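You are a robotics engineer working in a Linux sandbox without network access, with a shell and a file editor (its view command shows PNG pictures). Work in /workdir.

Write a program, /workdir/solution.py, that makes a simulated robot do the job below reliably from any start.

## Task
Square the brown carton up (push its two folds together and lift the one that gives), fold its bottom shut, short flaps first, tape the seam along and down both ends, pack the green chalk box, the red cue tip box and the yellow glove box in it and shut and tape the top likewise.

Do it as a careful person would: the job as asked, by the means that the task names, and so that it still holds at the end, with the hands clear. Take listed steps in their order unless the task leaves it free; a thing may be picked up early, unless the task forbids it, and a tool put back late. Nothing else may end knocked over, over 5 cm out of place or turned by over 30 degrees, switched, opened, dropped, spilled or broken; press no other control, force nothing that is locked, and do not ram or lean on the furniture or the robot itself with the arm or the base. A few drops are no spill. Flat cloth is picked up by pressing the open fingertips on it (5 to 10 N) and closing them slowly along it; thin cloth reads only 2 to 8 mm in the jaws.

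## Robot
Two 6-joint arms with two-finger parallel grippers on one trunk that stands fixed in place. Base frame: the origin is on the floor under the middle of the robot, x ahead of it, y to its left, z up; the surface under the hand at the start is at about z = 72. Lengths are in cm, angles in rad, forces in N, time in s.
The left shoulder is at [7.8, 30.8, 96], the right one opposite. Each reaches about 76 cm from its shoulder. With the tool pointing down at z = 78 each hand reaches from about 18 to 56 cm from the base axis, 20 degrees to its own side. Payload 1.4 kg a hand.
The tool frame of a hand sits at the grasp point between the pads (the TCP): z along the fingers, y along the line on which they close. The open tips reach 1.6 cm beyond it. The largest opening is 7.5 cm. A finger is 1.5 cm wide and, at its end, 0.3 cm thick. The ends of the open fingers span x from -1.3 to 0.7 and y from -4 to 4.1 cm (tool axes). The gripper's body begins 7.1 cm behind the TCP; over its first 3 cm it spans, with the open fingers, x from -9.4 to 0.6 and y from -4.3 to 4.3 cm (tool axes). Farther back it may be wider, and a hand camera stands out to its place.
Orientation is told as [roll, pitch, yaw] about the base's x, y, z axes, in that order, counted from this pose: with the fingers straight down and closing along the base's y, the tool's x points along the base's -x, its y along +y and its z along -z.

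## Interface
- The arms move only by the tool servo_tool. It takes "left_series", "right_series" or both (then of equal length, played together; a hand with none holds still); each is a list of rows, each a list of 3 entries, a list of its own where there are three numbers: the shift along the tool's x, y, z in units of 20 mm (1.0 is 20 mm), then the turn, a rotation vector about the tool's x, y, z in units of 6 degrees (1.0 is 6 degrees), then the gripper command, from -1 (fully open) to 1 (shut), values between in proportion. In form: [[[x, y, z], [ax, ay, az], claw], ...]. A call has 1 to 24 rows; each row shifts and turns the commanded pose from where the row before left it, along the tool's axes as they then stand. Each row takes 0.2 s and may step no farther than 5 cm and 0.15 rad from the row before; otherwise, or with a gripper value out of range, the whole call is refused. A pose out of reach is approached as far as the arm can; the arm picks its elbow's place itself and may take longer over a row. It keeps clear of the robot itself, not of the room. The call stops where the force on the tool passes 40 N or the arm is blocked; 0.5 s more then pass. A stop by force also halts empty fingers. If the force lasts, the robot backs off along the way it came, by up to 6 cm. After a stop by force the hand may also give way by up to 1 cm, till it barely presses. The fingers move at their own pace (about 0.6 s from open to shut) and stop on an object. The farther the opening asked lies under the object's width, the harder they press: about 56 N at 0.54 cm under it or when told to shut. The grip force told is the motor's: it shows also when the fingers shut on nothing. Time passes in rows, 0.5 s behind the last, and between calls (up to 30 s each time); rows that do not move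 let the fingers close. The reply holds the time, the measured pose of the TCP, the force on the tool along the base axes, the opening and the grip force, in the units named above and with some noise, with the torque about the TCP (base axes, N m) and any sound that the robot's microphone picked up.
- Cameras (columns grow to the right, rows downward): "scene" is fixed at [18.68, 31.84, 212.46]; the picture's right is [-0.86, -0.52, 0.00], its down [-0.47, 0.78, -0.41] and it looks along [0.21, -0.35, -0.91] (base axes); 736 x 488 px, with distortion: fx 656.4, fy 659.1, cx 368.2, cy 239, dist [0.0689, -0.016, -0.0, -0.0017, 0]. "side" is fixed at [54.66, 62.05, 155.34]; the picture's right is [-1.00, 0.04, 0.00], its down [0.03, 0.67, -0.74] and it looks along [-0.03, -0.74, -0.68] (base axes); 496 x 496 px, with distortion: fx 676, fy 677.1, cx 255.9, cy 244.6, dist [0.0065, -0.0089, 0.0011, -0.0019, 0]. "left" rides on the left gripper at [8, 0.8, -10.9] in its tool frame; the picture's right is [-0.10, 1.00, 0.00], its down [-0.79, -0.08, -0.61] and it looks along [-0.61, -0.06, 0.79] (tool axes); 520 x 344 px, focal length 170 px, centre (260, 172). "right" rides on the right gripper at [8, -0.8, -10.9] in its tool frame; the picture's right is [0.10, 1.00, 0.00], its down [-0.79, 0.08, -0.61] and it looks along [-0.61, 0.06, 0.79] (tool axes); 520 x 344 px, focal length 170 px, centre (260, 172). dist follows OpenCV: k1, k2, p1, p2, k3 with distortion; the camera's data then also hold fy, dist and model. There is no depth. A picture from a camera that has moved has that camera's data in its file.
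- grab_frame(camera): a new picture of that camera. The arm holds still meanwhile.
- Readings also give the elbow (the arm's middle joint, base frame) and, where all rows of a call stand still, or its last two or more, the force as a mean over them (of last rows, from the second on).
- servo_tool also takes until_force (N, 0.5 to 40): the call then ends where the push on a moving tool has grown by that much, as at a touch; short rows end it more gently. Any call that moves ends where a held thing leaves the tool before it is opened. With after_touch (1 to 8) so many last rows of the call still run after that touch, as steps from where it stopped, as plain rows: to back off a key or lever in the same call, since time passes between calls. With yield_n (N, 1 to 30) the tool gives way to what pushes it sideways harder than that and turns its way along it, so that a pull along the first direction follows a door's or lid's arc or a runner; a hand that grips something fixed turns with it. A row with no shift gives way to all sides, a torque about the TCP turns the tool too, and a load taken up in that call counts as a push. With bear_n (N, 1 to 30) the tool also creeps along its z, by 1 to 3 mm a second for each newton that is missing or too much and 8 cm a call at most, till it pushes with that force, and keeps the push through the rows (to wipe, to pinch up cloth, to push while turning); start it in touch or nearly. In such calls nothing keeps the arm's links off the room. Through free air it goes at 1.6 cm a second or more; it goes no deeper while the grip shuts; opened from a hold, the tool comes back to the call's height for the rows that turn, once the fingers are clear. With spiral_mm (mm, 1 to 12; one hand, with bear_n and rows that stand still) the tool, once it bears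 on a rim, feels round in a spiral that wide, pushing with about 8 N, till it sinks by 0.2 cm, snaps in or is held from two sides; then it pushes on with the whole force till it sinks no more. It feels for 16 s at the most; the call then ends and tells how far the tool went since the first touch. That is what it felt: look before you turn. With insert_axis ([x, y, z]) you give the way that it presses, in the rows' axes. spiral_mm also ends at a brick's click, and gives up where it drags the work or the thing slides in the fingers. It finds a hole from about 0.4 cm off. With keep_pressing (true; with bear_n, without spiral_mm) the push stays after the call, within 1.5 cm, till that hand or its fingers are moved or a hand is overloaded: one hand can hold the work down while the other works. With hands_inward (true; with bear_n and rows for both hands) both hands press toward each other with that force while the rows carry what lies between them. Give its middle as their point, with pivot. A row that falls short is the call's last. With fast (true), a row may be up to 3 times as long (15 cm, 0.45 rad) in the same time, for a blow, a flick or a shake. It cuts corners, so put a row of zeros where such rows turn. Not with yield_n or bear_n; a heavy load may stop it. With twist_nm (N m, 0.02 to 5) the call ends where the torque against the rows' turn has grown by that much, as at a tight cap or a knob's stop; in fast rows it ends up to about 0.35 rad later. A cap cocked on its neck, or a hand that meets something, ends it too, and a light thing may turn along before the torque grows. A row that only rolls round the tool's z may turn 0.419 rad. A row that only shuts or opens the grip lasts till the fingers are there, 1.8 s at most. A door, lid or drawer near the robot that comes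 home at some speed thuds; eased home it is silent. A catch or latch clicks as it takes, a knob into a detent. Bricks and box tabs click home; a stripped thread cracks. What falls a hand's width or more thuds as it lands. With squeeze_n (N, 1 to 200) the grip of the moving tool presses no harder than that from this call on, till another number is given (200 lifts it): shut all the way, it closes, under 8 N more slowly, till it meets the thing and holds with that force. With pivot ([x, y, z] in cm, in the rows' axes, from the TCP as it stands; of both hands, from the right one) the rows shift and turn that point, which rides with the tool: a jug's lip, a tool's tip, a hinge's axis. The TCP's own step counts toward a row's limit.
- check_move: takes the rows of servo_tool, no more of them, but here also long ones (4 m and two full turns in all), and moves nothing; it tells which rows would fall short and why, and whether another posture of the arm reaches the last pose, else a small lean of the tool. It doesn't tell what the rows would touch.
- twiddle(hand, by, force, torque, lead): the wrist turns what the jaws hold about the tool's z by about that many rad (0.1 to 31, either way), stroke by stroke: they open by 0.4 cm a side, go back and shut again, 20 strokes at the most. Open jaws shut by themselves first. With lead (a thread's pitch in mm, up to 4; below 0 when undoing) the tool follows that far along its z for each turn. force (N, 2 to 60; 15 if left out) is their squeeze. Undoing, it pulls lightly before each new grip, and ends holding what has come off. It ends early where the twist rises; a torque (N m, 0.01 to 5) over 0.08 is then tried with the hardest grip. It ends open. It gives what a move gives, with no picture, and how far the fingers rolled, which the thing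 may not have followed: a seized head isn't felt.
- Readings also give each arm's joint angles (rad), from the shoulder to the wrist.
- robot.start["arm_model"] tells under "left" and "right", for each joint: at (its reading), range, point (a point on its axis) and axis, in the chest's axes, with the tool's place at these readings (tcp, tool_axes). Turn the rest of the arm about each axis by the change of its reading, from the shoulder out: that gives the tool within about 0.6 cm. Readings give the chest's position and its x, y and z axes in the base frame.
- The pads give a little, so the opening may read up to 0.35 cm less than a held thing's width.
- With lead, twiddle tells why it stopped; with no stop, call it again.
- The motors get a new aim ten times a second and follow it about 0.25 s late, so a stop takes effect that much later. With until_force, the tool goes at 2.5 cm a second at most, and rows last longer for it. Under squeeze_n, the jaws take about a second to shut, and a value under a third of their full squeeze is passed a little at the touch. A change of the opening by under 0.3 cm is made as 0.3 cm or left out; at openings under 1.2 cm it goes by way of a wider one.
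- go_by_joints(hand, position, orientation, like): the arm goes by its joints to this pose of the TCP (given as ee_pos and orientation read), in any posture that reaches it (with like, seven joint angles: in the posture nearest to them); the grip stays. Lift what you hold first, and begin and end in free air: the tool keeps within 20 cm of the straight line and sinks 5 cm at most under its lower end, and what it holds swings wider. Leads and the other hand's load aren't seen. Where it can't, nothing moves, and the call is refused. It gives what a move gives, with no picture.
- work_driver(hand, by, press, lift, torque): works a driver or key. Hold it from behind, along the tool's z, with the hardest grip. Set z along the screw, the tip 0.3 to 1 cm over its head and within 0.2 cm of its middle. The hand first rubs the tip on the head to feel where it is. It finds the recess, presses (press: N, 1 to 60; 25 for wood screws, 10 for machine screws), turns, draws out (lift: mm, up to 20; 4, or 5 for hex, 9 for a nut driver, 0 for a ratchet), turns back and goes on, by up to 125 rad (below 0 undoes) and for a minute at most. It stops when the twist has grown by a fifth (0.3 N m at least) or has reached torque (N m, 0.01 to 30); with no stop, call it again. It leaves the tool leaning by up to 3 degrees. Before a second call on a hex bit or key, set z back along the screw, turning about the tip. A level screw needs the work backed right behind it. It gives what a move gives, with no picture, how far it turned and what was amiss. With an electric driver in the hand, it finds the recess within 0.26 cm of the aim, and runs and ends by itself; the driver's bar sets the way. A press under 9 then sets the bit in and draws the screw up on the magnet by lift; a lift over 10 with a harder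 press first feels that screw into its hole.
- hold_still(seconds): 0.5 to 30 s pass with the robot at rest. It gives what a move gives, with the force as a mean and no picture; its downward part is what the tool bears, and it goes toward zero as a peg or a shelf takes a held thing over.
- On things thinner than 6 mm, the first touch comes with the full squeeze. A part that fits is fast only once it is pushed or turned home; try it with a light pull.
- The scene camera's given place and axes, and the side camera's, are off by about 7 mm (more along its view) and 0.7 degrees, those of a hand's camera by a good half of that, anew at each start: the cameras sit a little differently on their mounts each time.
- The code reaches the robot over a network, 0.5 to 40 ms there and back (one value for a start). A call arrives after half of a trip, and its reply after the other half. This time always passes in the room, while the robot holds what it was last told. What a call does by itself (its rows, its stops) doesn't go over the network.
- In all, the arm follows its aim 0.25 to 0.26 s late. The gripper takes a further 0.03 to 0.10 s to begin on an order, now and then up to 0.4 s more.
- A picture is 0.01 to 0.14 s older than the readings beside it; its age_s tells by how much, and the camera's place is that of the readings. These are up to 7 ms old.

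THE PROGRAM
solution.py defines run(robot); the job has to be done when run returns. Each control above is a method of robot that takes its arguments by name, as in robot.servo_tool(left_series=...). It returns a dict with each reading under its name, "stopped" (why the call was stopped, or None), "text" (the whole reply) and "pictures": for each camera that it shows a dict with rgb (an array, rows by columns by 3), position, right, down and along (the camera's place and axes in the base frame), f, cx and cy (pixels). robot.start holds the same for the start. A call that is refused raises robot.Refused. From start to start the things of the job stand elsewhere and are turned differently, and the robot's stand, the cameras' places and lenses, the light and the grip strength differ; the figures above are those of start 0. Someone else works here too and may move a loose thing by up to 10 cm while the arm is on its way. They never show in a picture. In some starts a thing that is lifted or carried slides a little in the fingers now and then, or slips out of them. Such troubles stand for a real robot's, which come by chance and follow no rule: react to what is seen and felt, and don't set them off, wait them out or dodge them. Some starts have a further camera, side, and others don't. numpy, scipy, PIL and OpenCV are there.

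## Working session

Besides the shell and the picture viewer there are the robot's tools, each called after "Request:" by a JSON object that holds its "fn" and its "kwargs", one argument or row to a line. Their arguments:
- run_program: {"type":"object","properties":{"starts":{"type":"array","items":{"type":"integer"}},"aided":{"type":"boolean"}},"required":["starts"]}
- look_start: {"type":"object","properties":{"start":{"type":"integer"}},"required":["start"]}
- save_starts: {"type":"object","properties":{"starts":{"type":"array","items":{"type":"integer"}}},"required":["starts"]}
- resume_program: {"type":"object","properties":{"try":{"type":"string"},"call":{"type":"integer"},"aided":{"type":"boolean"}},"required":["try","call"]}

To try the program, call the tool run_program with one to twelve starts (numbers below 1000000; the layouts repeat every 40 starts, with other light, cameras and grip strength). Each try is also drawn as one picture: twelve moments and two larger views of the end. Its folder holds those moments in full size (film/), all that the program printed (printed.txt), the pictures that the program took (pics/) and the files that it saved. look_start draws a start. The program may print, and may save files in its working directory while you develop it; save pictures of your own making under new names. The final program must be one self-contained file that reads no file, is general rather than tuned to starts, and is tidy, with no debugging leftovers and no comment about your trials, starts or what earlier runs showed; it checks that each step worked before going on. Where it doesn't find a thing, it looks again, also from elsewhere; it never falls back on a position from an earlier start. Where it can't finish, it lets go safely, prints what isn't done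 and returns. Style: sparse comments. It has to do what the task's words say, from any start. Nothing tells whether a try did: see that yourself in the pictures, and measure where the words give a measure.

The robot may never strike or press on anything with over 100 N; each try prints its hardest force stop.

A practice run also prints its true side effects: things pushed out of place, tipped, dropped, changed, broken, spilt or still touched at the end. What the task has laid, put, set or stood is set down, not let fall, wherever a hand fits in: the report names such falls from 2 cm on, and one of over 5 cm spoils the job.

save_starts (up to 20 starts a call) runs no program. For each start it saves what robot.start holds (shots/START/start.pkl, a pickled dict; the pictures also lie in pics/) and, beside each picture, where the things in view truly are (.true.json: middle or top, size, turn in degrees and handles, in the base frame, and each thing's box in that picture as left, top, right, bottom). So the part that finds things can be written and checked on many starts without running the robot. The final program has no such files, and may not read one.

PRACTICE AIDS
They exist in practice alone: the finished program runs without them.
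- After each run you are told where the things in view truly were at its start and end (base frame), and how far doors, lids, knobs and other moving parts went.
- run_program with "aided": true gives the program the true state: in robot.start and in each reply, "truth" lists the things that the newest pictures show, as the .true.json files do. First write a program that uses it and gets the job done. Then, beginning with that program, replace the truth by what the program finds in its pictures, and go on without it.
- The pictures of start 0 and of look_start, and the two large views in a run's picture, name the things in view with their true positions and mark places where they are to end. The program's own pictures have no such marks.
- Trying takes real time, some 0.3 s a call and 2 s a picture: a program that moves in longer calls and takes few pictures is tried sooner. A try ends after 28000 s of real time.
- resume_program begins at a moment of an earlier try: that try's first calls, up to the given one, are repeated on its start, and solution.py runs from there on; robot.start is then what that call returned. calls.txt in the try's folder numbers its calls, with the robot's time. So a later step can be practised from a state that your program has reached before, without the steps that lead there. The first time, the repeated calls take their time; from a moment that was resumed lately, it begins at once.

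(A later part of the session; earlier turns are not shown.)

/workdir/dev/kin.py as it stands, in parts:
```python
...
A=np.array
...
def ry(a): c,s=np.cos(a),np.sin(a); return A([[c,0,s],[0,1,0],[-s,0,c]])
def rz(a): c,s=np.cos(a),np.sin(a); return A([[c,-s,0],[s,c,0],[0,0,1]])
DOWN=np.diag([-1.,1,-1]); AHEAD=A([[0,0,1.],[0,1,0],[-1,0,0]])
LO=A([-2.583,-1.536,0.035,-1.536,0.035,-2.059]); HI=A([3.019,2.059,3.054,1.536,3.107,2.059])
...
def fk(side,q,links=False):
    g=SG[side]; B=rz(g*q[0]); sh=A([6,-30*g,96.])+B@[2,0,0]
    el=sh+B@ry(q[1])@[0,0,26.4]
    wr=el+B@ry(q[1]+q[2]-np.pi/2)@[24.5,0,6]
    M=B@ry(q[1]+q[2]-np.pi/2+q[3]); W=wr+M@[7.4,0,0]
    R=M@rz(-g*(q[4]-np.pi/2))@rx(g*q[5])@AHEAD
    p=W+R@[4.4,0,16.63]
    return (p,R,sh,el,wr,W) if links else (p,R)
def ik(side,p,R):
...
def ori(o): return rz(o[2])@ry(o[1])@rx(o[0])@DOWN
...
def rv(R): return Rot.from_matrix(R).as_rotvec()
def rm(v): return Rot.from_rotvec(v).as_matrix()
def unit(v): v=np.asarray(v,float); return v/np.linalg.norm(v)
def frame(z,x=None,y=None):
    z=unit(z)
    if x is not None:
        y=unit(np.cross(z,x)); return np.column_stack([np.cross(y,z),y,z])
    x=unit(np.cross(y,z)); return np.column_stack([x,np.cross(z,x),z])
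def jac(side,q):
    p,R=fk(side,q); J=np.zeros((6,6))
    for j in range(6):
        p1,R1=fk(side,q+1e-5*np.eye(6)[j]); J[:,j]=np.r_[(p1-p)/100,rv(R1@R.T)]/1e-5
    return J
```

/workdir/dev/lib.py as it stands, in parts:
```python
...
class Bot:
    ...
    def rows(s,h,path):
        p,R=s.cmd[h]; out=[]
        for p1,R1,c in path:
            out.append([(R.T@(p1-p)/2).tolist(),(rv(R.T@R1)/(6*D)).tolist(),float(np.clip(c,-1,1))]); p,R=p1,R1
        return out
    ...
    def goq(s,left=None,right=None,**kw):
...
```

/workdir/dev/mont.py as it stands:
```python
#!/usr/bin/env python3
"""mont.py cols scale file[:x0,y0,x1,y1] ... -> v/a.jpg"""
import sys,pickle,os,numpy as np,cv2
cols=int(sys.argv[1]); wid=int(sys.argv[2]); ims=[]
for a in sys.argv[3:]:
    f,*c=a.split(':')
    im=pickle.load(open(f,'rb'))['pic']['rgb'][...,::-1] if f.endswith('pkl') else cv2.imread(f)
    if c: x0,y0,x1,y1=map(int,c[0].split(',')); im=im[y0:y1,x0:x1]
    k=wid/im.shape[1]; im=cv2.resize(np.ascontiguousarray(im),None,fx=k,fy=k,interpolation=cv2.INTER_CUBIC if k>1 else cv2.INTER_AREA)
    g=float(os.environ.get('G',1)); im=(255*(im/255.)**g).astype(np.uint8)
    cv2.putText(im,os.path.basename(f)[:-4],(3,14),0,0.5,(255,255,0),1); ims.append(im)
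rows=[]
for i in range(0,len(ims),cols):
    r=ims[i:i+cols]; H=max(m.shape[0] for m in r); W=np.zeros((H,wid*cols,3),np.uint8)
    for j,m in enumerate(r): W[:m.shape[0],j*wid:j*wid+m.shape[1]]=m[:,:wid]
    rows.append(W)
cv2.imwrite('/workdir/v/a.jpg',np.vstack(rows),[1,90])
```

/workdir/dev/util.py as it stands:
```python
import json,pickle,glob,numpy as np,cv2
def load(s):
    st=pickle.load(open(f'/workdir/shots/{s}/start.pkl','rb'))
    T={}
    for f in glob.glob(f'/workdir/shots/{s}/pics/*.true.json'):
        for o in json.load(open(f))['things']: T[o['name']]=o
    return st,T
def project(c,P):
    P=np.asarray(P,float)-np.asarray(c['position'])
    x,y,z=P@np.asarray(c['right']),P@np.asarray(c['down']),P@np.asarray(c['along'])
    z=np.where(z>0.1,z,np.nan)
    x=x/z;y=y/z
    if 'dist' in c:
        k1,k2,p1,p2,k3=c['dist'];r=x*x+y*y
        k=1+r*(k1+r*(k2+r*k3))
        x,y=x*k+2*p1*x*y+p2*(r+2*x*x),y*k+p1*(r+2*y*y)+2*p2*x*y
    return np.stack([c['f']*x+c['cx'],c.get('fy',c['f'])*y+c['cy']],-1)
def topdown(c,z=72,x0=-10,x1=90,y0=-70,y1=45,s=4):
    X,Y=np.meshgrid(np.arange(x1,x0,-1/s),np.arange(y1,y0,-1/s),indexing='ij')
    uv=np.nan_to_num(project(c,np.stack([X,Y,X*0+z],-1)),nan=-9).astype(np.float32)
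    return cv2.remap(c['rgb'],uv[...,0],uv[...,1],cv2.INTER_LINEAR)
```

Request:
{"fn": "run_program", "kwargs": {
  "starts": [2],
  "aided": true
}}

```text
start 2: the program ran to its end; ended at 38 s after 1501 calls; force stops 0; side effects: none; picture: runs/008_start2/film.png
truly, at the start (base frame, cm): brown carton middle [49.1, -1.1, 72.2], turned -135.0 degrees; green chalk box middle [50.1, 25.5, 73.4], turned 30.0 degrees; brown carton inside top [46.0, 2.1, 79.8], turned -135.0 degrees; red cue tip box middle [65.9, 17.1, 73.5], turned -142.0 degrees; yellow glove box middle [70.9, 5.9, 73.7], turned -83.0 degrees; brown carton back bottom flap middle [32.3, -5.4, 73.1], turned to 0.0 degrees (shut 90.0, open 0.0); brown carton left bottom flap middle [45.6, 7.4, 72.8], turned to 0.0 degrees (shut 90.0, open 0.0); brown carton right bottom flap middle [30.1, -8.1, 72.4], turned to -0.0 degrees (shut 90.0, open 0.0); brown carton front bottom flap middle [42.9, 5.2, 72.2], turned to 0.0 degrees (shut 90.0, open 0.0); brown carton back wall middle [38.5, -11.7, 73.1], turned to 178.0 degrees (shut 90.0, open 0.0); red tape gun middle [19.7, -24.6, 74.9], turned -45.0 degrees; brown carton left wall middle [51.6, 1.4, 72.8], turned to 2.0 degrees (shut 90.0, open 0.0); brown carton back top flap middle [44.8, -17.9, 73.1], turned to 0.0 degrees (shut 90.0, open 0.0); brown carton front top flap middle [55.4, -7.3, 72.2], turned to 0.0 degrees (shut 90.0, open 0.0); brown carton left top flap middle [57.6, -4.6, 72.8], turned to 0.0 degrees (shut 90.0, open 0.0)
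truly, at the end (base frame, cm): brown carton middle [49.1, -1.1, 72.2], turned -135.0 degrees; green chalk box middle [50.1, 25.5, 73.4], turned 30.0 degrees; brown carton inside top [46.0, 2.1, 79.8], turned -135.0 degrees; red cue tip box middle [65.9, 17.1, 73.5], turned -142.0 degrees; yellow glove box middle [70.9, 5.9, 73.7], turned -83.0 degrees; red tape gun middle [19.7, -24.6, 74.9], turned -45.0 degrees; brown carton right top flap middle [42.1, -20.1, 72.4], turned to -0.0 degrees (shut 90.0, open 0.0); brown carton back top flap middle [44.8, -17.9, 73.1], turned to 0.0 degrees (shut 90.0, open 0.0); brown carton right wall middle [36.0, -14.2, 72.4], turned to 2.0 degrees (shut 90.0, open 0.0); brown carton back wall middle [38.5, -11.7, 73.1], turned to 178.0 degrees (shut 90.0, open 0.0); brown carton right bottom flap middle [30.1, -8.1, 72.4], turned to -0.0 degrees (shut 90.0, open 0.0); carton leaflet middle [67.8, -30.3, 85.3], turned -135.0 degrees; cracked collar middle [7.4, -51.3, 72.9], turned -135.0 degrees; brown carton back bottom flap middle [32.3, -5.4, 73.1], turned to 0.0 degrees (shut 90.0, open 0.0); brown carton front top flap middle [55.4, -7.3, 72.2], turned to 0.0 degrees (shut 90.0, open 0.0); brown carton left top flap middle [57.6, -4.6, 72.8], turned to 0.0 degrees (shut 90.0, open 0.0)
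truly, parts that move: brown carton back bottom flap turns from 90 (shut) to 0 (open) degrees: 0 at the start, 0 to 0 on the way, 0 at the end; brown carton left bottom flap turns from 90 (shut) to 0 (open) degrees: 0 at the start, 0 to 0 on the way, 0 at the end; brown carton right bottom flap turns from 90 (shut) to 0 (open) degrees: -0 at the start, -0 to -0 on the way, -0 at the end; brown carton front bottom flap turns from 90 (shut) to 0 (open) degrees: 0 at the start, 0 to 0 on the way, 0 at the end; brown carton back wall turns from 90 (shut) to 0 (open) degrees: 178 at the start, 178 to 178 on the way, 178 at the end; brown carton left wall turns from 90 (shut) to 0 (open) degrees: 2 at the start, 2 to 2 on the way, 2 at the end; brown carton back top flap turns from 90 (shut) to 0 (open) degrees: 0 at the start, 0 to 0 on the way, 0 at the end; brown carton front top flap turns from 90 (shut) to 0 (open) degrees: 0 at the start, 0 to 0 on the way, 0 at the end
```

```bash
cd /workdir; python3 - <<'E'
import pickle,re,collections,glob
o=pickle.load(open(sorted(glob.glob('runs/*/chk.pkl'))[-1],'rb'))
for k,v in collections.Counter(re.sub(r'[-\d.]+','#',t) for q,t in o).most_common(14): print(v,k[:330])
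E
```

```text
663 every row is in reach
343 right hand would fall short: row #, # (row #: the arm would meet the robot's body; short by # cm and # rad; no clear posture reaches the last pose from here)
280 right hand would fall short: row # (row #: the arm would meet the robot's body; short by # cm and # rad; no clear posture reaches the last pose from here)
194 right hand would fall short: row # (row #: the arm would meet the robot's body; short by # cm and # rad; no clear posture reaches the last pose from here; it does with the tool turned by [#, #, #] rad about the base axes)
11 right hand would fall short: row #, # (row #: the arm would meet the robot's body; short by # cm and # rad; no clear posture reaches the last pose from here; it does with the tool turned by [#, #, #] rad about the base axes)
7 right hand would fall short: row # (row #: the arm would meet the robot's body; short by # cm and # rad; another posture of the arm reaches the last pose)
2 right hand would fall short: row #, #, # (row #: the arm would meet the robot's body; short by # cm and # rad; no clear posture reaches the last pose from here)
```

```bash
cd /workdir; cat > dev/keepfit.py <<'E'
import sys; sys.path.insert(0,'/workdir/dev')
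from util import *
from kin import *
from scipy.optimize import minimize
np.set_printoptions(precision=2,suppress=True,linewidth=170)
o=pickle.load(open('runs/008_start2/chk.pkl','rb'))
Q=A([q for q,t in o]); bad=A(['no clear' in t or 'another' in t for q,t in o])
L=[fk('right',q,True) for q in Q]; p,R,sh,el,wr,W=[A([l[i] for l in L]) for i in range(6)]
def tp(v): return p+R@A(v)
pts={'tip':tp([0,0,1]),'body':tp([-4.4,0,-7]),'b2':tp([-4.4,0,-11]),'W':W,'wr':wr,'cam':tp([8,-.8,-10.9]),'mid':(el+wr)/2}
def box(P,x):
    d=np.stack([P[:,0]-x[0],-P[:,1]-x[1],np.maximum(P[:,2]-x[2],x[3]-P[:,2])],1)
    return np.linalg.norm(np.maximum(d,0),axis=1)+np.minimum(d.max(1),0)
def cl(x): return np.stack([box(P,x)-x[4+i] for i,P in enumerate(pts.values())],1)
def loss(x):
    c=cl(x).min(1); return np.logaddexp(0,np.where(bad,c,-c)/0.5).mean()
best=min((minimize(loss,np.r_[14,40,92,86,2,6,6,6,6,3,4]+np.random.randn(11)*1.5,method='Powell') for _ in range(6)),key=lambda r:r.fun)
x=best.x; c=cl(x); print(x,list(pts),best.fun,((c.min(1)<0)!=bad).mean(),np.bincount(c.argmin(1)[bad]))
im=np.full((600,1500,3),255,np.uint8)
for k,n in enumerate(('W','wr','cam')):
  for i in range(len(Q)):
    P=pts[n][i]; cv2.circle(im,(int(500*k+100+P[0]*8),int(-P[1]*7+30)),3 if (c[i].min()<0)!=bad[i] else 2,(0,0,255) if bad[i] else (0,160,0),-1 if (c[i].min()<0)!=bad[i] else 1)
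cv2.imwrite('v/a.jpg',im)
E
python3 dev/keepfit.py
```

```text
[12.53 39.47 83.47 81.86  7.36 11.3   9.23  7.77  8.31  5.45 13.6 ] ['tip', 'body', 'b2', 'W', 'wr', 'cam', 'mid'] 0.14608948067918814 0.054 [ 87 527  68  35  19  94   7]
```

View /workdir/v/a.jpg

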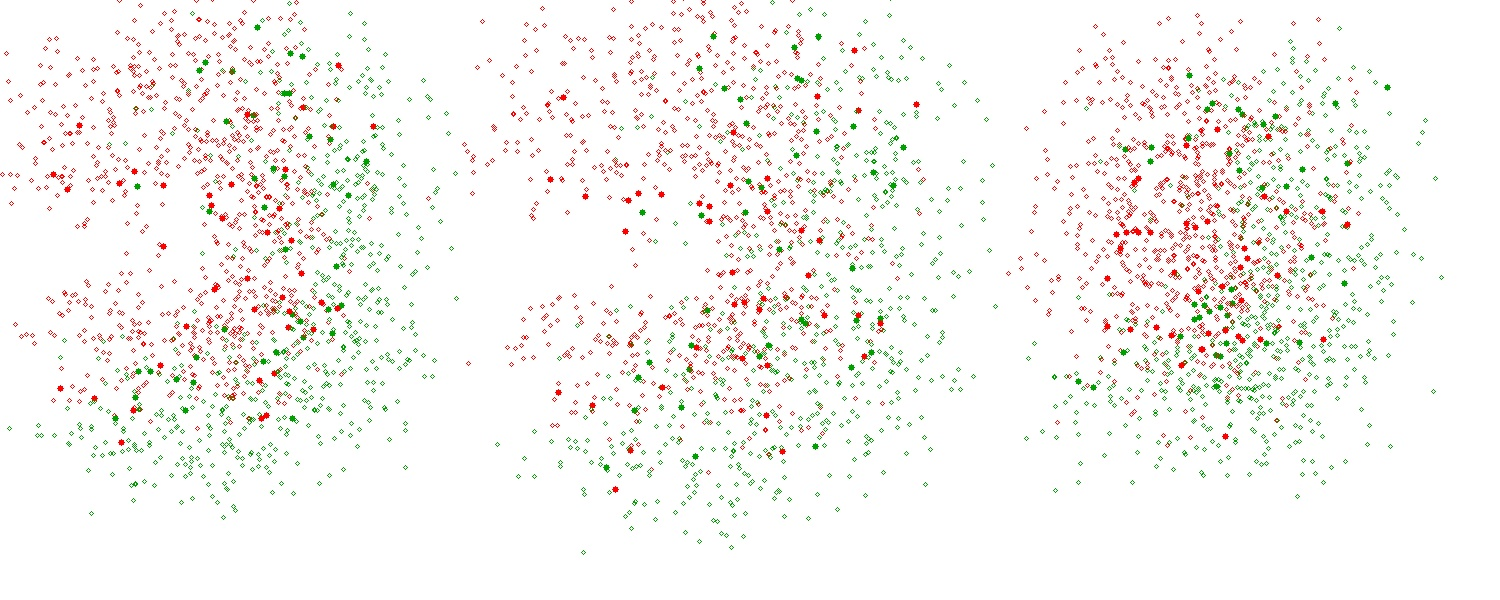

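```bash
cd /workdir; cat > dev/keepfit.py <<'E'
import sys; sys.path.insert(0,'/workdir/dev')
from util import *
from kin import *
from scipy.optimize import minimize
np.set_printoptions(precision=1,suppress=True,linewidth=170)
o=pickle.load(open('runs/008_start2/chk.pkl','rb'))
Q=A([q for q,t in o]); bad=A(['no clear' in t or 'another' in t for q,t in o])
L=[fk('right',q,True) for q in Q]; p,R,sh,el,wr,W=[A([l[i] for l in L]) for i in range(6)]
def box(P,x):
    d=np.stack([P[:,0]-x[0],-P[:,1]-x[1],np.maximum(P[:,2]-x[2],x[3]-P[:,2])],1)
    return np.linalg.norm(np.maximum(d,0),axis=1)+np.minimum(d.max(1),0)
def cl(x):
    S=x[7:].reshape(-1,4); P=[p+R@s[:3] for s in S]
    return np.stack([box(Pi,x)-s[3] for Pi,s in zip(P,S)]+[box(W,x)-x[4],box(wr,x)-x[5],box(wr*.7+el*.3,x)-x[6]],1)
def loss(x):
    c=-0.3*np.log(np.exp(-cl(x).clip(-30,30)/0.3).sum(1)); return np.logaddexp(0,np.where(bad,c,-c)/0.3).mean()
for n in (2,3,5):
  rs=[]
  for _ in range(3):
    x0=np.r_[13,40,88,82,4,4,4,A([[-4,0,-6,7],[8,0,-11,3],[0,0,0,3],[-4,4,-6,5],[-4,-4,-6,5]])[:n].ravel()]
    rs.append(minimize(loss,x0+np.random.randn(len(x0)),method='BFGS',options=dict(maxiter=150)))
  r=min(rs,key=lambda r:r.fun); x=r.x; c=cl(x); print(x[:7],x[7:].reshape(-1,4).tolist().__repr__()[:0],x[7:].reshape(-1,4),r.fun,((c.min(1)<0)!=bad).mean(),np.bincount(c.argmin(1)[bad]))
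E
time python3 dev/keepfit.py
cat > solution.py <<'E'
import sys,os,time
sys.path.insert(0,'/workdir/dev')
from lib import *
def run(robot):
    b=Bot(robot); rng=np.random.default_rng(0)
    b.goq(right=([35,-38,95],DOWN)); b.goq(left=([45,0,92],rz(-0.6)@ry(-0.6)@DOWN))
    out=[]
    while len(out)<900:
        p=A([45,0,92])+rng.uniform(-1,1,3)*[18,18,12]+[0,-5,0]
        R=rm(np.r_[rng.normal(0,0.6,2),0])@rz(rng.uniform(-3.1,3.1))@DOWN
        q,m=ik('right',p,R)
        if m<0.03 or p[0]<32: continue
        q0=ik('right',*b.cmd['right'])[0]
        r=robot.check_move(right_series=b.rows('right',[(*fk('right',q0+(q-q0)*k/3),-1) for k in (1,2,3)]))
        out.append((q,r['text']))
    pickle.dump((out,b.q('left')),open('chk.pkl','wb'))
E
```

```text
[12.7 39.7 85.3 81.9  6.5  6.6  5.4]  [[ -3.4   0.2  -4.9  10.7]
 [  8.6  -0.6 -14.    4.9]] 0.19136289880481638 0.03866666666666667 [673  93  50  18   3]
[13.4 40.6 85.9 80.9  5.6  4.8  5.1]  [[ -3.9   0.2  -5.8   9.7]
 [  8.7  -0.6 -13.8   3.9]
 [  6.    3.3   5.9   0.3]] 0.14471591411230333 0.035333333333333335 [663  95  20  42  14   3]
[12.7 39.9 84.7 81.8  6.6  4.4  3. ]  [[  7.8  -5.3   5.6   1.3]
 [  8.5  -0.6 -13.6   5.1]
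 [ -0.7   1.3  -0.    2.5]
 [ -1.6   1.8  -1.1   7.6]
 [ -3.9   0.1  -6.3  10.5]] 0.1279869156162832 0.034666666666666665 [ 11  93   0  86 594  44   7   2]
real	0m35.395s
user	0m34.177s
sys	0m0.094s
```

Request:
{"fn": "run_program", "kwargs": {
  "starts": [2],
  "aided": true
}}

```text
start 2: the program ran to its end; ended at 27 s after 902 calls; force stops 0; side effects: none; picture: runs/009_start2/film.png
truly, at the start (base frame, cm): brown carton middle [49.1, -1.1, 72.2], turned -135.0 degrees; green chalk box middle [50.1, 25.5, 73.4], turned 30.0 degrees; brown carton inside top [46.0, 2.1, 79.8], turned -135.0 degrees; red cue tip box middle [65.9, 17.1, 73.5], turned -142.0 degrees; yellow glove box middle [70.9, 5.9, 73.7], turned -83.0 degrees; brown carton back bottom flap middle [32.3, -5.4, 73.1], turned to 0.0 degrees (shut 90.0, open 0.0); brown carton left bottom flap middle [45.6, 7.4, 72.8], turned to 0.0 degrees (shut 90.0, open 0.0); brown carton right bottom flap middle [30.1, -8.1, 72.4], turned to -0.0 degrees (shut 90.0, open 0.0); brown carton front bottom flap middle [42.9, 5.2, 72.2], turned to 0.0 degrees (shut 90.0, open 0.0); brown carton back wall middle [38.5, -11.7, 73.1], turned to 178.0 degrees (shut 90.0, open 0.0); red tape gun middle [19.7, -24.6, 74.9], turned -45.0 degrees; brown carton left wall middle [51.6, 1.4, 72.8], turned to 2.0 degrees (shut 90.0, open 0.0); brown carton back top flap middle [44.8, -17.9, 73.1], turned to 0.0 degrees (shut 90.0, open 0.0); brown carton front top flap middle [55.4, -7.3, 72.2], turned to 0.0 degrees (shut 90.0, open 0.0); brown carton left top flap middle [57.6, -4.6, 72.8], turned to 0.0 degrees (shut 90.0, open 0.0)
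truly, at the end (base frame, cm): brown carton middle [49.1, -1.1, 72.2], turned -135.0 degrees; green chalk box middle [50.1, 25.5, 73.4], turned 30.0 degrees; brown carton inside top [46.0, 2.1, 79.8], turned -135.0 degrees; red cue tip box middle [65.9, 17.1, 73.5], turned -142.0 degrees; yellow glove box middle [70.9, 5.9, 73.7], turned -83.0 degrees; brown carton left bottom flap middle [45.6, 7.4, 72.8], turned to 0.0 degrees (shut 90.0, open 0.0); brown carton front bottom flap middle [42.9, 5.2, 72.2], turned to 0.0 degrees (shut 90.0, open 0.0); brown carton left wall middle [51.6, 1.4, 72.8], turned to 2.0 degrees (shut 90.0, open 0.0); brown carton back bottom flap middle [32.3, -5.4, 73.1], turned to 0.0 degrees (shut 90.0, open 0.0); brown carton back wall middle [38.5, -11.7, 73.1], turned to 178.0 degrees (shut 90.0, open 0.0); brown carton left top flap middle [57.6, -4.6, 72.8], turned to 0.0 degrees (shut 90.0, open 0.0); brown carton front top flap middle [55.4, -7.3, 72.2], turned to 0.0 degrees (shut 90.0, open 0.0); brown carton right bottom flap middle [30.1, -8.1, 72.4], turned to -0.0 degrees (shut 90.0, open 0.0); brown carton right wall middle [36.0, -14.2, 72.4], turned to 2.0 degrees (shut 90.0, open 0.0); brown carton back top flap middle [44.8, -17.9, 73.1], turned to 0.0 degrees (shut 90.0, open 0.0); red tape gun middle [19.7, -24.6, 74.9], turned -45.0 degrees
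truly, parts that move: brown carton back bottom flap turns from 90 (shut) to 0 (open) degrees: 0 at the start, 0 to 0 on the way, 0 at the end; brown carton left bottom flap turns from 90 (shut) to 0 (open) degrees: 0 at the start, 0 to 0 on the way, 0 at the end; brown carton right bottom flap turns from 90 (shut) to 0 (open) degrees: -0 at the start, -0 to -0 on the way, -0 at the end; brown carton front bottom flap turns from 90 (shut) to 0 (open) degrees: 0 at the start, 0 to 0 on the way, 0 at the end; brown carton back wall turns from 90 (shut) to 0 (open) degrees: 178 at the start, 178 to 178 on the way, 178 at the end; brown carton left wall turns from 90 (shut) to 0 (open) degrees: 2 at the start, 2 to 2 on the way, 2 at the end; brown carton back top flap turns from 90 (shut) to 0 (open) degrees: 0 at the start, 0 to 0 on the way, 0 at the end; brown carton front top flap turns from 90 (shut) to 0 (open) degrees: 0 at the start, 0 to 0 on the way, 0 at the end
```

```bash
cd /workdir; python3 - <<'E'
import sys; sys.path.insert(0,'/workdir/dev')
from util import *
from kin import *
import re,collections
from scipy.spatial.distance import cdist
np.set_printoptions(precision=1,suppress=True,linewidth=170)
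o,ql=pickle.load(open('runs/009_start2/chk.pkl','rb'))
for k,v in collections.Counter(re.sub(r'[-\d.]+','#',t) for q,t in o).most_common(5): print(v,k[:230])
def cloud(h,q):
    p,R,sh,el,wr,W=fk(h,q,True)
    F=[[x,y,z] for y in(-4,4) for x,z in [(0,1.6),(0,-2),(0,-5),(-4.5,-2),(-9,-4.5),(-9,-8),(0,-8),(-4.5,-8)]]+[[8,0,-10.9]]
    return np.vstack([A(F)@R.T+p,W,wr,(W+p-R@[4.4,0,0])/2]),p,p+R@[-4,0,-6]
a=cloud('left',ql)
bad=A(['no clear' in t or 'another' in t for q,t in o]); C=[cloud('right',q) for q,t in o]
for n,d in (('cloud',[cdist(c[0],a[0]).min() for c in C]),('tcp',[np.linalg.norm(c[1]-a[1]) for c in C]),('body',[np.linalg.norm(c[2]-a[2]) for c in C])):
    d=A(d); print(n,[(k,int(bad[(d>=k)&(d<k+2)].sum()),int(((d>=k)&(d<k+2)).sum())) for k in range(0,24,2)])
E
```

```text
493 every row is in reach
211 right hand would fall short: row # (row #: the arm would meet the other arm; short by # cm and # rad; no clear posture reaches the last pose from here; it does with the tool turned by [#, #, #] rad about the base axes)
91 right hand would fall short: row # (row #: the arm would meet the other arm; short by # cm and # rad; no clear posture reaches the last pose from here)
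51 right hand would fall short: row #, # (row #: the arm would meet the other arm; short by # cm and # rad; no clear posture reaches the last pose from here; it does with the tool turned by [#, #, #] rad about the base axes)
26 right hand would fall short: row #, # (row #: the arm would meet the other arm; short by # cm and # rad; another posture of the arm reaches the last pose)
cloud [(0, 195, 252), (2, 158, 238), (4, 34, 98), (6, 16, 91), (8, 3, 74), (10, 1, 53), (12, 0, 43), (14, 0, 26), (16, 0, 20), (18, 0, 5), (20, 0, 0), (22, 0, 0)]
tcp [(0, 0, 0), (2, 4, 9), (4, 19, 23), (6, 37, 53), (8, 44, 65), (10, 74, 119), (12, 85, 128), (14, 55, 102), (16, 46, 100), (18, 19, 76), (20, 16, 77), (22, 6, 84)]
body [(0, 0, 0), (2, 5, 5), (4, 23, 25), (6, 34, 43), (8, 67, 81), (10, 65, 83), (12, 76, 117), (14, 53, 100), (16, 53, 118), (18, 17, 76), (20, 9, 75), (22, 4, 73)]
```

```bash
cd /workdir
cat > dev/arm.py <<'E'
import numpy as np, cv2, pickle
from kin import *
np.set_printoptions(precision=2,suppress=True,linewidth=170)
D=np.pi/180; Z=A([0,0,1.]); HANDS=('left','right')
FRIC=A([.42,.9,.65,.7,.6,.6])*D
KP=A([80,80,80,10,10,10.])
OFF2={'right':A([-0.28,-1.03,0.96,-0.92,-0.35,-1.29])*D,'left':A([0.1,0.65,-0.47,1.88,1.28,-4.3])*D}
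def slerp(R0,R1,u): return R0@rm(rv(R0.T@R1)*u)
class Bot:
    def __init__(s,robot,off=OFF2):
        s.r=robot; s.last=dict(robot.start); s.off=off; s.truth={}; s.note(s.last); s.k=0
        s.qc={};s.qd={};s.lean={};s.F={};s.claw={}
        for h in HANDS:
            s.sync(h); s.claw[h]=s.last[h+'_opening'] if s.last[h+'_grip_force']<3 else 0
        try:
            s.__dict__.update(pickle.load(open(f"/workdir/state/{s.key()}.pkl",'rb'))); print('state restored')
        except FileNotFoundError: pass
    def key(s): return f"{s.last['t']}_{s.last['left_ee_pos'][0]}_{s.last['right_ee_pos'][0]}_{s.last['right_ee_pos'][1]}"
    def mark(s,name=''):
        s.go(right=[]); pickle.dump({k:v for k,v in s.__dict__.items() if k not in('r','last')},open(f"/workdir/state/{s.key()}.pkl",'wb')); print('MARK',name,s.last['t'])
    def sync(s,h):
        s.qc[h]=s.qread(h); s.qd[h]=s.qc[h]+s.off[h]; s.lean[h]=np.zeros(6); s.F[h]=np.zeros(6)
    def note(s,r):
        t=r.get('truth')
        if t:
            for o in (t['things'] if isinstance(t,dict) else t): s.truth[o['name']]=dict(o,t=s.last['t'])
    def qread(s,h): return ik(h,A(s.last[h+'_ee_pos'],float),ori(s.last[h+'_orientation']))[0]
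    def pose(s,h): return fk(h,s.qread(h)+s.off[h])
    def goal(s,h): return fk(h,s.qd[h])
    def play(s,paths,**kw):
        """paths: hand -> list of (q true, opening, wrench)"""
        n=len(next(iter(paths.values())))
        for i in range(0,n,24):
            rows={}
            for h,P in paths.items():
                rows[h]=[]; p,R=fk(h,s.qc[h])
                for q,c,F in P[i:i+24]:
                    s.lean[h]=np.clip(s.lean[h]+(q-s.qd[h])/(0.3*D),-1,1); s.qd[h]=q; s.claw[h]=c; s.F[h]=F
                    s.qc[h]=np.clip(q-s.off[h]+FRIC*s.lean[h]+(jac(h,q).T@F/KP if F.any() else 0),LO+.01,HI-.01)
                    p1,R1=fk(h,s.qc[h]); rows[h].append([(R.T@(p1-p)/2).tolist(),(rv(R.T@R1)/(6*D)).tolist(),float(np.clip(1-2*c/7.5,-1,1))]); p,R=p1,R1
            r=s.r.servo_tool(**{h+'_series':v for h,v in rows.items()},**kw); s.last.update(r); s.note(r)
            for k in r:
                if 'sound' in k or 'heard' in k: print('SOUND',r[k])
            if r['stopped']:
                print('STOP',r['stopped'])
                for h in paths: s.sync(h)
                break
        return r
    def path(s,left=None,right=None,step=2.5,turn=0.09,n=1,joint=False,**kw):
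        """each hand: list of waypoints (p,R,opening,force), None keeps"""
        G={h:g for h,g in (('left',left),('right',right)) if g is not None}; out={h:[] for h in G}
        cur={h:(*s.goal(h),s.claw[h],s.F[h]) for h in G}
        for i in range(max(map(len,G.values()))):
            nxt={}; m=n
            for h,g in G.items():
                w=list(g[i]) if i<len(g) else []; w+=[None]*(4-len(w))
                if w[3] is not None: w[3]=np.r_[w[3],0,0,0][:6]
                w=nxt[h]=[c if x is None else A(x,float) for x,c in zip(w,cur[h])]
                q,mg=ik(h,w[0],w[1])
                if mg<0: print('UNREACHABLE',h,w[0],q,mg)
                if joint:
                    q0=ik(h,*cur[h][:2])[0]; P=[fk(h,q0+(q-q0)*k/20) for k in range(21)]
                    m=max(m,20*max(max(np.linalg.norm(a[0]-b[0])/step,np.linalg.norm(rv(a[1].T@b[1]))/turn) for a,b in zip(P,P[1:])))
                else: m=max(m,np.linalg.norm(w[0]-cur[h][0])/step,np.linalg.norm(rv(cur[h][1].T@w[1]))/turn)
                m=max(m,np.linalg.norm(w[3][:3]-cur[h][3][:3])/1.5,np.linalg.norm(w[3][3:]-cur[h][3][3:])/0.3)
            m=int(np.ceil(m-1e-6))
            for h in G:
                a,b=cur[h],nxt[h]; q0,q1=ik(h,*a[:2])[0],ik(h,*b[:2])[0]
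                for u in np.arange(1,m+1)/m:
                    out[h].append((q0+(q1-q0)*u if joint else ik(h,a[0]+(b[0]-a[0])*u,slerp(a[1],b[1],u))[0],float(b[2]),a[3]+(b[3]-a[3])*u))
            cur=nxt
        return s.play(out,**kw)
    def go(s,left=None,right=None,**kw): return s.path(None if left is None else [left],None if right is None else [right],**kw)
    def goq(s,left=None,right=None,**kw): return s.go(left,right,joint=True,step=3.2,**kw)
    def show(s,tag='',hands=HANDS):
        for h in hands:
            p,R=s.pose(h); g=s.goal(h)
            print(f"{tag} {h[0]} at {p} err {p-g[0]} rot {np.round(rv(R@g[1].T)/D,1)} F {s.last[h+'_force']} open {s.last[h+'_opening']}")
    def grab(s,cam,name=None):
        r=s.r.grab_frame(camera=cam); s.note(r); pic=r['pictures'][cam]
        if name is not None: pickle.dump({'pic':dict(pic),'read':{k:v for k,v in s.last.items() if k!='pictures'},'truth':dict(s.truth),'off':s.off},open(f'{name}_{cam}.pkl','wb'))
        return pic
    def snap(s,tag='',cams=('side',)):
        s.k+=1
        for c in cams: s.grab(c,f'{s.k:02d}{tag}')
        T={k:o for k,o in s.truth.items() if o['t']==s.last['t']}; c=T.get('brown carton',{})
        print(f"[{s.k} {tag}] t={s.last['t']}",c.get('centre'),c.get('yaw'),c.get('tilt'),' '.join(f"{''.join(w[0] for w in k.split()[2:4])}={o['now']:.0f}" for k,o in sorted(T.items()) if 'now' in o and k.startswith('brown')))
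E
mkdir -p state; cat > solution.py <<'E'
import sys,os,time
sys.path.insert(0,'/workdir/dev')
from arm import *
def run(robot):
    b=Bot(robot)
    c=A([49.1,-1.1,72.]); e=rz(-135*D)@[1,0,0]; t=np.cross(Z,e)
    far=c-11.2*e; mid=c+11*e; near=c+26.2*e
    RL=frame(-Z+0.15*e+0.55*t,x=-t); RR=frame(-Z-0.35*e,x=-t)
    def tip(p,R): return p-R@[-0.1,0,1.6]
    b.goq(left=(tip(far-2*e+8*Z,RL),RL,0),right=(tip(near+2*e+8*Z,RR),RR,0))
    b.go(left=[tip(far-2*e+.1*Z,RL)],right=[tip(near+2*e+.1*Z,RR)],step=1.5); b.show('down')
    b.go(left=[tip(far-.3*e+.1*Z,RL)],right=[tip(near+.3*e+.1*Z,RR)],step=1); b.show('at'); b.snap('',('side','left','right'))
    b.mark()
    for F in (3,6):
        b.go(left=[None,None,None,F*e-1.5*Z],right=[None,None,None,-F*e]); b.show(F); b.snap()
    for a in (10,25,45,70,90,105):
        p=mid+15.3*(e*np.cos(a*D)+Z*np.sin(a*D))+.1*Z+.3*e; d=unit(far-p); F=5 if a<30 else 2
        b.go(left=[None,None,None,-F*d[0]/e[0]*-1*e*1-1.5*Z],right=[tip(p,RR),None,None,F*d],step=1); b.show(a); b.snap()
    b.go(right=[b.goal('right')[0]+6*e+4*Z,None,None,0*Z],left=[None,None,None,0*Z]); b.snap()
    robot.hold_still(seconds=5); b.snap()
E
```

```text
(no output)
```

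Request:
{"fn": "run_program", "kwargs": {
  "starts": [2],
  "aided": true
}}

```text
start 2: the program ran to its end; ended at 26 s after 27 calls; force stops 0; side effects: parcel right is still touched; parcel left is still touched; picture: runs/010_start2/film.png
truly, at the start (base frame, cm): brown carton middle [49.1, -1.1, 72.2], turned -135.0 degrees; green chalk box middle [50.1, 25.5, 73.4], turned 30.0 degrees; brown carton inside top [46.0, 2.1, 79.8], turned -135.0 degrees; red cue tip box middle [65.9, 17.1, 73.5], turned -142.0 degrees; yellow glove box middle [70.9, 5.9, 73.7], turned -83.0 degrees; brown carton back bottom flap middle [32.3, -5.4, 73.1], turned to 0.0 degrees (shut 90.0, open 0.0); brown carton left bottom flap middle [45.6, 7.4, 72.8], turned to 0.0 degrees (shut 90.0, open 0.0); brown carton right bottom flap middle [30.1, -8.1, 72.4], turned to -0.0 degrees (shut 90.0, open 0.0); brown carton front bottom flap middle [42.9, 5.2, 72.2], turned to 0.0 degrees (shut 90.0, open 0.0); brown carton back wall middle [38.5, -11.7, 73.1], turned to 178.0 degrees (shut 90.0, open 0.0); red tape gun middle [19.7, -24.6, 74.9], turned -45.0 degrees; brown carton left wall middle [51.6, 1.4, 72.8], turned to 2.0 degrees (shut 90.0, open 0.0); brown carton back top flap middle [44.8, -17.9, 73.1], turned to 0.0 degrees (shut 90.0, open 0.0); brown carton front top flap middle [55.4, -7.3, 72.2], turned to 0.0 degrees (shut 90.0, open 0.0); brown carton left top flap middle [57.6, -4.6, 72.8], turned to 0.0 degrees (shut 90.0, open 0.0)
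truly, at the end (base frame, cm): brown carton middle [53.2, 3.7, 77.4], turned -136.0 degrees; green chalk box middle [50.1, 25.5, 73.4], turned 30.0 degrees; brown carton inside top [52.7, 9.4, 84.1], turned -136.0 degrees; red cue tip box middle [66.2, 17.5, 73.5], turned -141.0 degrees; yellow glove box middle [73.1, 7.0, 73.7], turned -74.0 degrees; brown carton left wall middle [55.6, 6.0, 76.3], turned to 2.0 degrees (shut 90.0, open 0.0); brown carton right wall middle [41.6, -7.6, 86.5], turned to 2.0 degrees (shut 90.0, open 0.0); brown carton left bottom flap middle [49.7, 12.1, 76.3], turned to 0.0 degrees (shut 90.0, open 0.0); brown carton left top flap middle [61.6, 0.0, 76.3], turned to 0.0 degrees (shut 90.0, open 0.0); brown carton right bottom flap middle [35.7, -1.5, 86.4], turned to -0.0 degrees (shut 90.0, open 0.0); brown carton back wall middle [44.1, -5.2, 85.3], turned to 178.0 degrees (shut 90.0, open 0.0); brown carton front bottom flap middle [47.0, 10.0, 77.4], turned to 0.0 degrees (shut 90.0, open 0.0); brown carton front top flap middle [59.4, -2.7, 77.4], turned to 0.0 degrees (shut 90.0, open 0.0); brown carton back bottom flap middle [37.9, 1.1, 85.3], turned to 0.0 degrees (shut 90.0, open 0.0); brown carton back top flap middle [50.3, -11.6, 85.3], turned to 0.0 degrees (shut 90.0, open 0.0); red tape gun middle [19.2, -25.1, 74.9], turned -47.0 degrees
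truly, parts that move: brown carton back bottom flap turns from 90 (shut) to 0 (open) degrees: 0 at the start, 0 to 0 on the way, 0 at the end; brown carton left bottom flap turns from 90 (shut) to 0 (open) degrees: 0 at the start, 0 to 0 on the way, 0 at the end; brown carton right bottom flap turns from 90 (shut) to 0 (open) degrees: -0 at the start, -0 to -0 on the way, -0 at the end; brown carton front bottom flap turns from 90 (shut) to 0 (open) degrees: 0 at the start, 0 to 0 on the way, 0 at the end; brown carton back wall turns from 90 (shut) to 0 (open) degrees: 178 at the start, 178 to 178 on the way, 178 at the end; brown carton left wall turns from 90 (shut) to 0 (open) degrees: 2 at the start, 2 to 2 on the way, 2 at the end; brown carton back top flap turns from 90 (shut) to 0 (open) degrees: 0 at the start, 0 to 0 on the way, 0 at the end; brown carton front top flap turns from 90 (shut) to 0 (open) degrees: 0 at the start, 0 to 0 on the way, 0 at the end
-1.3  0.8] F [12.6, 0.8, 0.8] open 0.0
3 r at [ 29.58 -20.36  73.78] err [-0.34 -0.22  0.17] rot [ 0.2  1.1 -0.5] F [-6.5, -7.4, 10.3] open 0.0
[2 ] t=7.6 [49.1, -1.1, 72.2] -135.0 0 bb=0 bt=0 bw=178 fb=0 ft=0 lb=0 lt=0 lw=2 rb=-0 rw=2
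6 l at [55.81  6.41 73.53] err [-0.96 -1.37  0.09] rot [-0.7  1.1 -1.1] F [5.6, 1.9, 1.6] open 0.0
6 r at [ 29.61 -20.3   73.8 ] err [-0.31 -0.16  0.19] rot [ 0.2  1.  -0.5] F [-9.2, -9.8, 10.3] open 0.0
[3 ] t=8.6 [48.5, -1.8, 72.2] -135.0 0 bb=0 bt=0 bw=178 fb=0 ft=0 lb=0 lt=0 lw=2 rb=-0 rw=2
10 l at [57.23  8.34 73.51] err [0.46 0.56 0.07] rot [ 1.5 -1.   1.2] F [-2.1, -2.2, 2.1] open 0.0
10 r at [ 31.35 -19.8   76.59] err [1.34 0.25 0.32] rot [ 0.7 -3.  -0.5] F [-1.6, -1.3, -3.2] open 0.0
[4 ] t=10.8 [49.8, -0.7, 73.0] -134.0 4 bb=0 bt=0 bw=178 fb=0 ft=0 lb=0 lt=0 lw=2 rb=-0 rw=2
25 l at [58.06  9.32 73.55] err [1.29 1.54 0.1 ] rot [ 2.8 -2.6  2.3] F [-1.3, -1.4, 1.5] open 0.0
25 r at [ 32.83 -18.57  80.67] err [1.97 0.62 0.59] rot [ 1.5 -4.6 -0.2] F [-0.8, -2.0, -4.6] open 0.0
[5 ] t=12.2 [51.0, 0.4, 74.2] -133.0 10 bb=0 bt=0 bw=178 fb=0 ft=0 lb=0 lt=0 lw=2 rb=-0 rw=2
45 l at [58.14  9.2  73.57] err [1.37 1.42 0.13] rot [ 2.8 -2.9  2.3] F [-0.2, 0.4, 0.2] open 0.0
45 r at [ 33.14 -17.    84.22] err [ 0.12  0.04 -0.21] rot [ 0.4 -0.5  0.1] F [-0.1, -1.8, -4.7] open 0.0
[6 ] t=13.9 [51.2, 1.0, 75.2] -135.0 16 bb=0 bt=0 bw=178 fb=0 ft=0 lb=0 lt=0 lw=2 rb=-0 rw=2
70 l at [59.15 10.69 73.58] err [2.38 2.91 0.14] rot [ 4.6 -4.5  3.8] F [2.5, 3.7, -0.4] open 0.0
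70 r at [ 34.82 -14.33  86.97] err [-2.14 -1.24 -1.02] rot [-2.7  4.3  0.3] F [-9.1, -6.6, 1.0] open 0.0
[7 ] t=15.9 [52.4, 2.9, 76.0] -135.0 20 bb=0 bt=0 bw=178 fb=0 ft=0 lb=0 lt=0 lw=2 rb=-0 rw=2
90 l at [60.45 12.48 73.7 ] err [3.68 4.7  0.25] rot [ 6.9 -7.1  5.6] F [4.3, 5.4, -3.0] open 0.0
90 r at [ 36.55 -12.25  87.16] err [-4.11 -2.85 -1.75] rot [-6.3  9.1  0.8] F [-11.2, -9.3, 1.6] open 0.0
[8 ] t=17.7 [53.8, 4.9, 76.1] -135.0 21 bb=0 bt=0 bw=178 fb=0 ft=0 lb=0 lt=0 lw=2 rb=-0 rw=2
105 l at [61.48 13.67 73.87] err [4.71 5.89 0.43] rot [ 8.3 -9.2  6.6] F [5.0, 9.1, -2.2] open 0.0
105 r at [ 37.43 -10.98  86.03] err [-6.04 -4.39 -2.36] rot [-9.9 13.4  1.1] F [-14.9, -12.9, 1.8] open 0.0
[9 ] t=19.1 [54.8, 6.2, 75.8] -135.0 18 bb=0 bt=0 bw=178 fb=0 ft=0 lb=0 lt=0 lw=2 rb=-0 rw=2
[10 ] t=20.4 [53.2, 3.7, 77.4] -136.0 29 bb=0 bt=0 bw=178 fb=0 ft=0 lb=0 lt=0 lw=2 rb=-0 rw=2
[11 ] t=20.4 [53.2, 3.7, 77.4] -136.0 28 bb=0 bt=0 bw=178 fb=0 ft=0 lb=0 lt=0 lw=2 rb=-0 rw=2
```

```bash
cd /workdir/runs/010_start2; head -8 printed.txt; G=0.7 ../../dev/mont.py 3 520 01_left.pkl:130,40,390,240 01_right.pkl:130,40,390,240 01_side.pkl:60,40,460,400 04_side.pkl:60,40,460,400 06_side.pkl:60,40,460,400 08_side.pkl:60,40,460,400
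```

```text
down l at [58.02  8.91 74.  ] err [ 0.05 -0.07  0.56] rot [-0.  -0.2 -0. ] F [0.4, 0.1, 2.6] open 0.0
down r at [ 29.13 -20.82  74.19] err [0.41 0.53 0.58] rot [ 2.2 -0.7 -0.2] F [0.9, 3.0, 5.5] open 0.0
at l at [57.7   8.7  73.59] err [0.93 0.92 0.14] rot [ 0.7 -1.5  0.6] F [11.1, -0.4, 0.4] open 0.0
at r at [ 29.49 -20.44  73.74] err [-0.43 -0.3   0.13] rot [ 0.2  0.8 -0. ] F [-4.6, -5.0, 10.3] open 0.0
[1 ] t=5.5 [49.1, -1.1, 72.2] -135.0 0 bb=0 bt=0 bw=178 fb=0 ft=0 lb=0 lt=0 lw=2 rb=-0 rw=2
MARK  6.4
3 l at [57.44  8.35 73.54] err [0.67 0.58 0.09] rot [ 0.8 -1.3  0.8] F [12.6, 0.8, 0.8] open 0.0
3 r at [ 29.58 -20.36  73.78] err [-0.34 -0.22  0.17] rot [ 0.2  1.1 -0.5] F [-6.5, -7.4, 10.3] open 0.0
```

View /workdir/v/a.jpg

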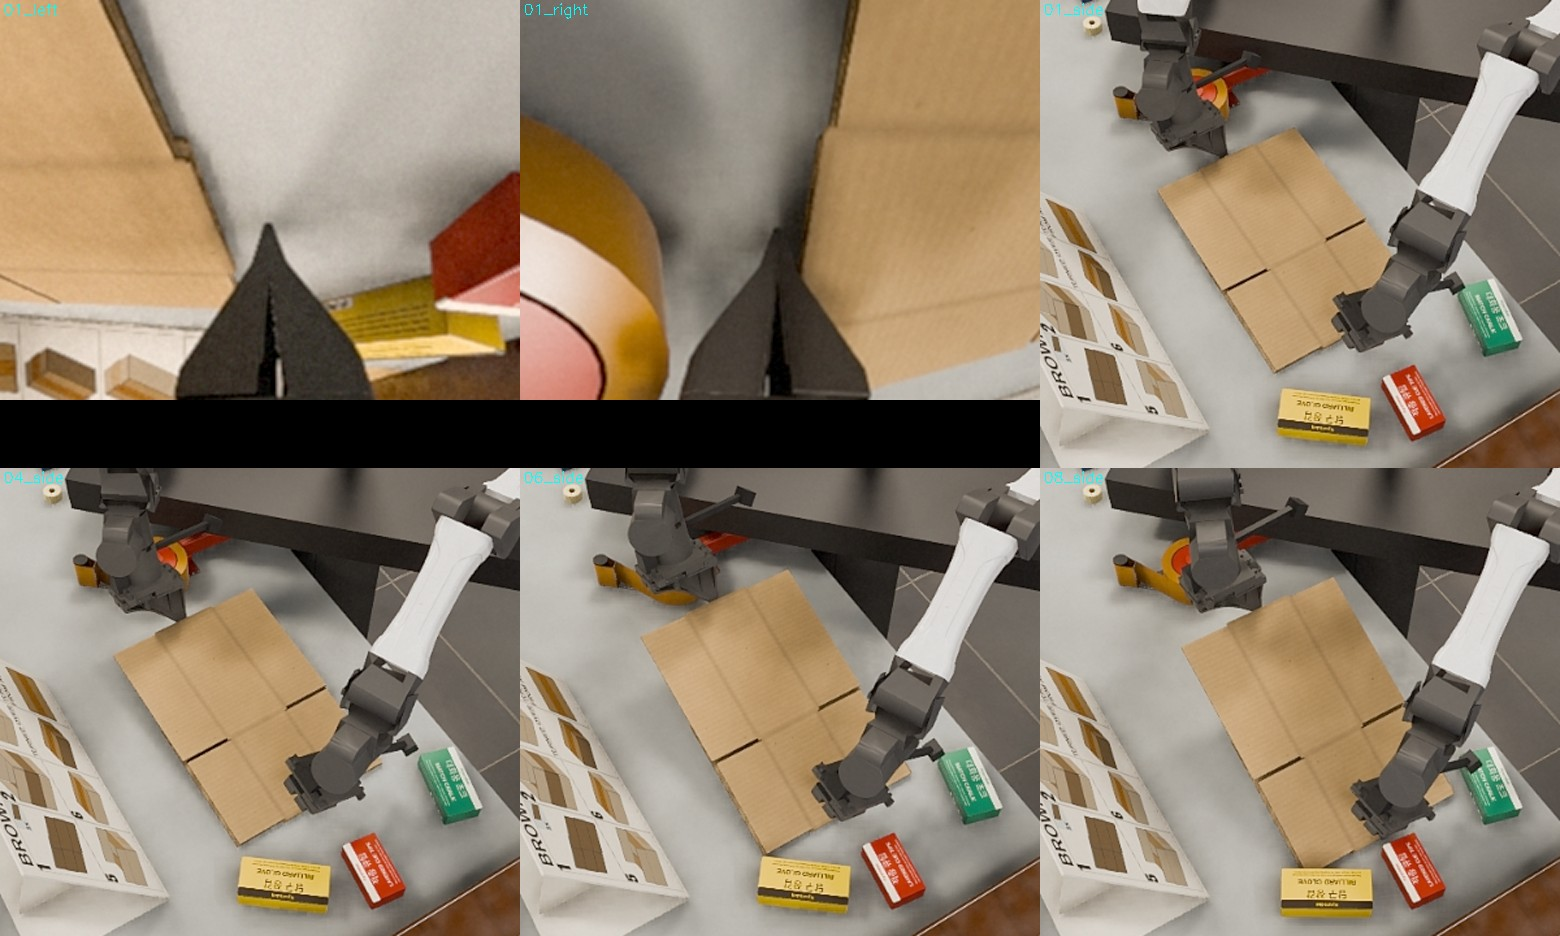

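```bash
cd /workdir
cat > solution.py <<'E'
import sys,os,time
sys.path.insert(0,'/workdir/dev')
from arm import *
def run(robot):
    b=Bot(robot)
    c=A([49.1,-1.1,72.]); e=rz(-135*D)@[1,0,0]; t=np.cross(Z,e)
    far=c-11.2*e; mid=c+11*e; near=c+26.2*e
    RL=frame(-Z+0.2*e+0.55*t,x=-t); RR=frame(-Z-0.0*e,x=-t)
    def tip(p,R): return p-R@[-0.1,0,1.6]
    b.goq(left=(tip(far-2*e+8*Z,RL),RL,0),right=(tip(near+1.5*e+8*Z,RR),RR,0))
    b.go(left=[tip(far-2*e+.1*Z,RL)],right=[tip(near+1.5*e+.1*Z,RR)],step=1.5); b.show('down')
    b.go(left=[tip(far+.3*e+.1*Z,RL)],right=[tip(near+.0*e+.1*Z,RR)],step=1); b.show('at')
    b.mark()
    for F in range(6,37,3):
        b.go(left=[None,None,None,F*e-1*Z],right=[None,None,None,-F*e-1*Z]); b.show(F)
        d=np.linalg.norm(b.pose('left')[0]-b.pose('right')[0]); print(round(d,2))
        if F%9==0 or d<36 or b.last['stopped']: b.snap()
        if d<36 or b.last['stopped']: break
    b.go(right=[b.goal('right')[0]+2*e+4*Z,None,None,0*Z],left=[None,None,None,0*Z]); b.snap()
E
```

```text
(no output)
```

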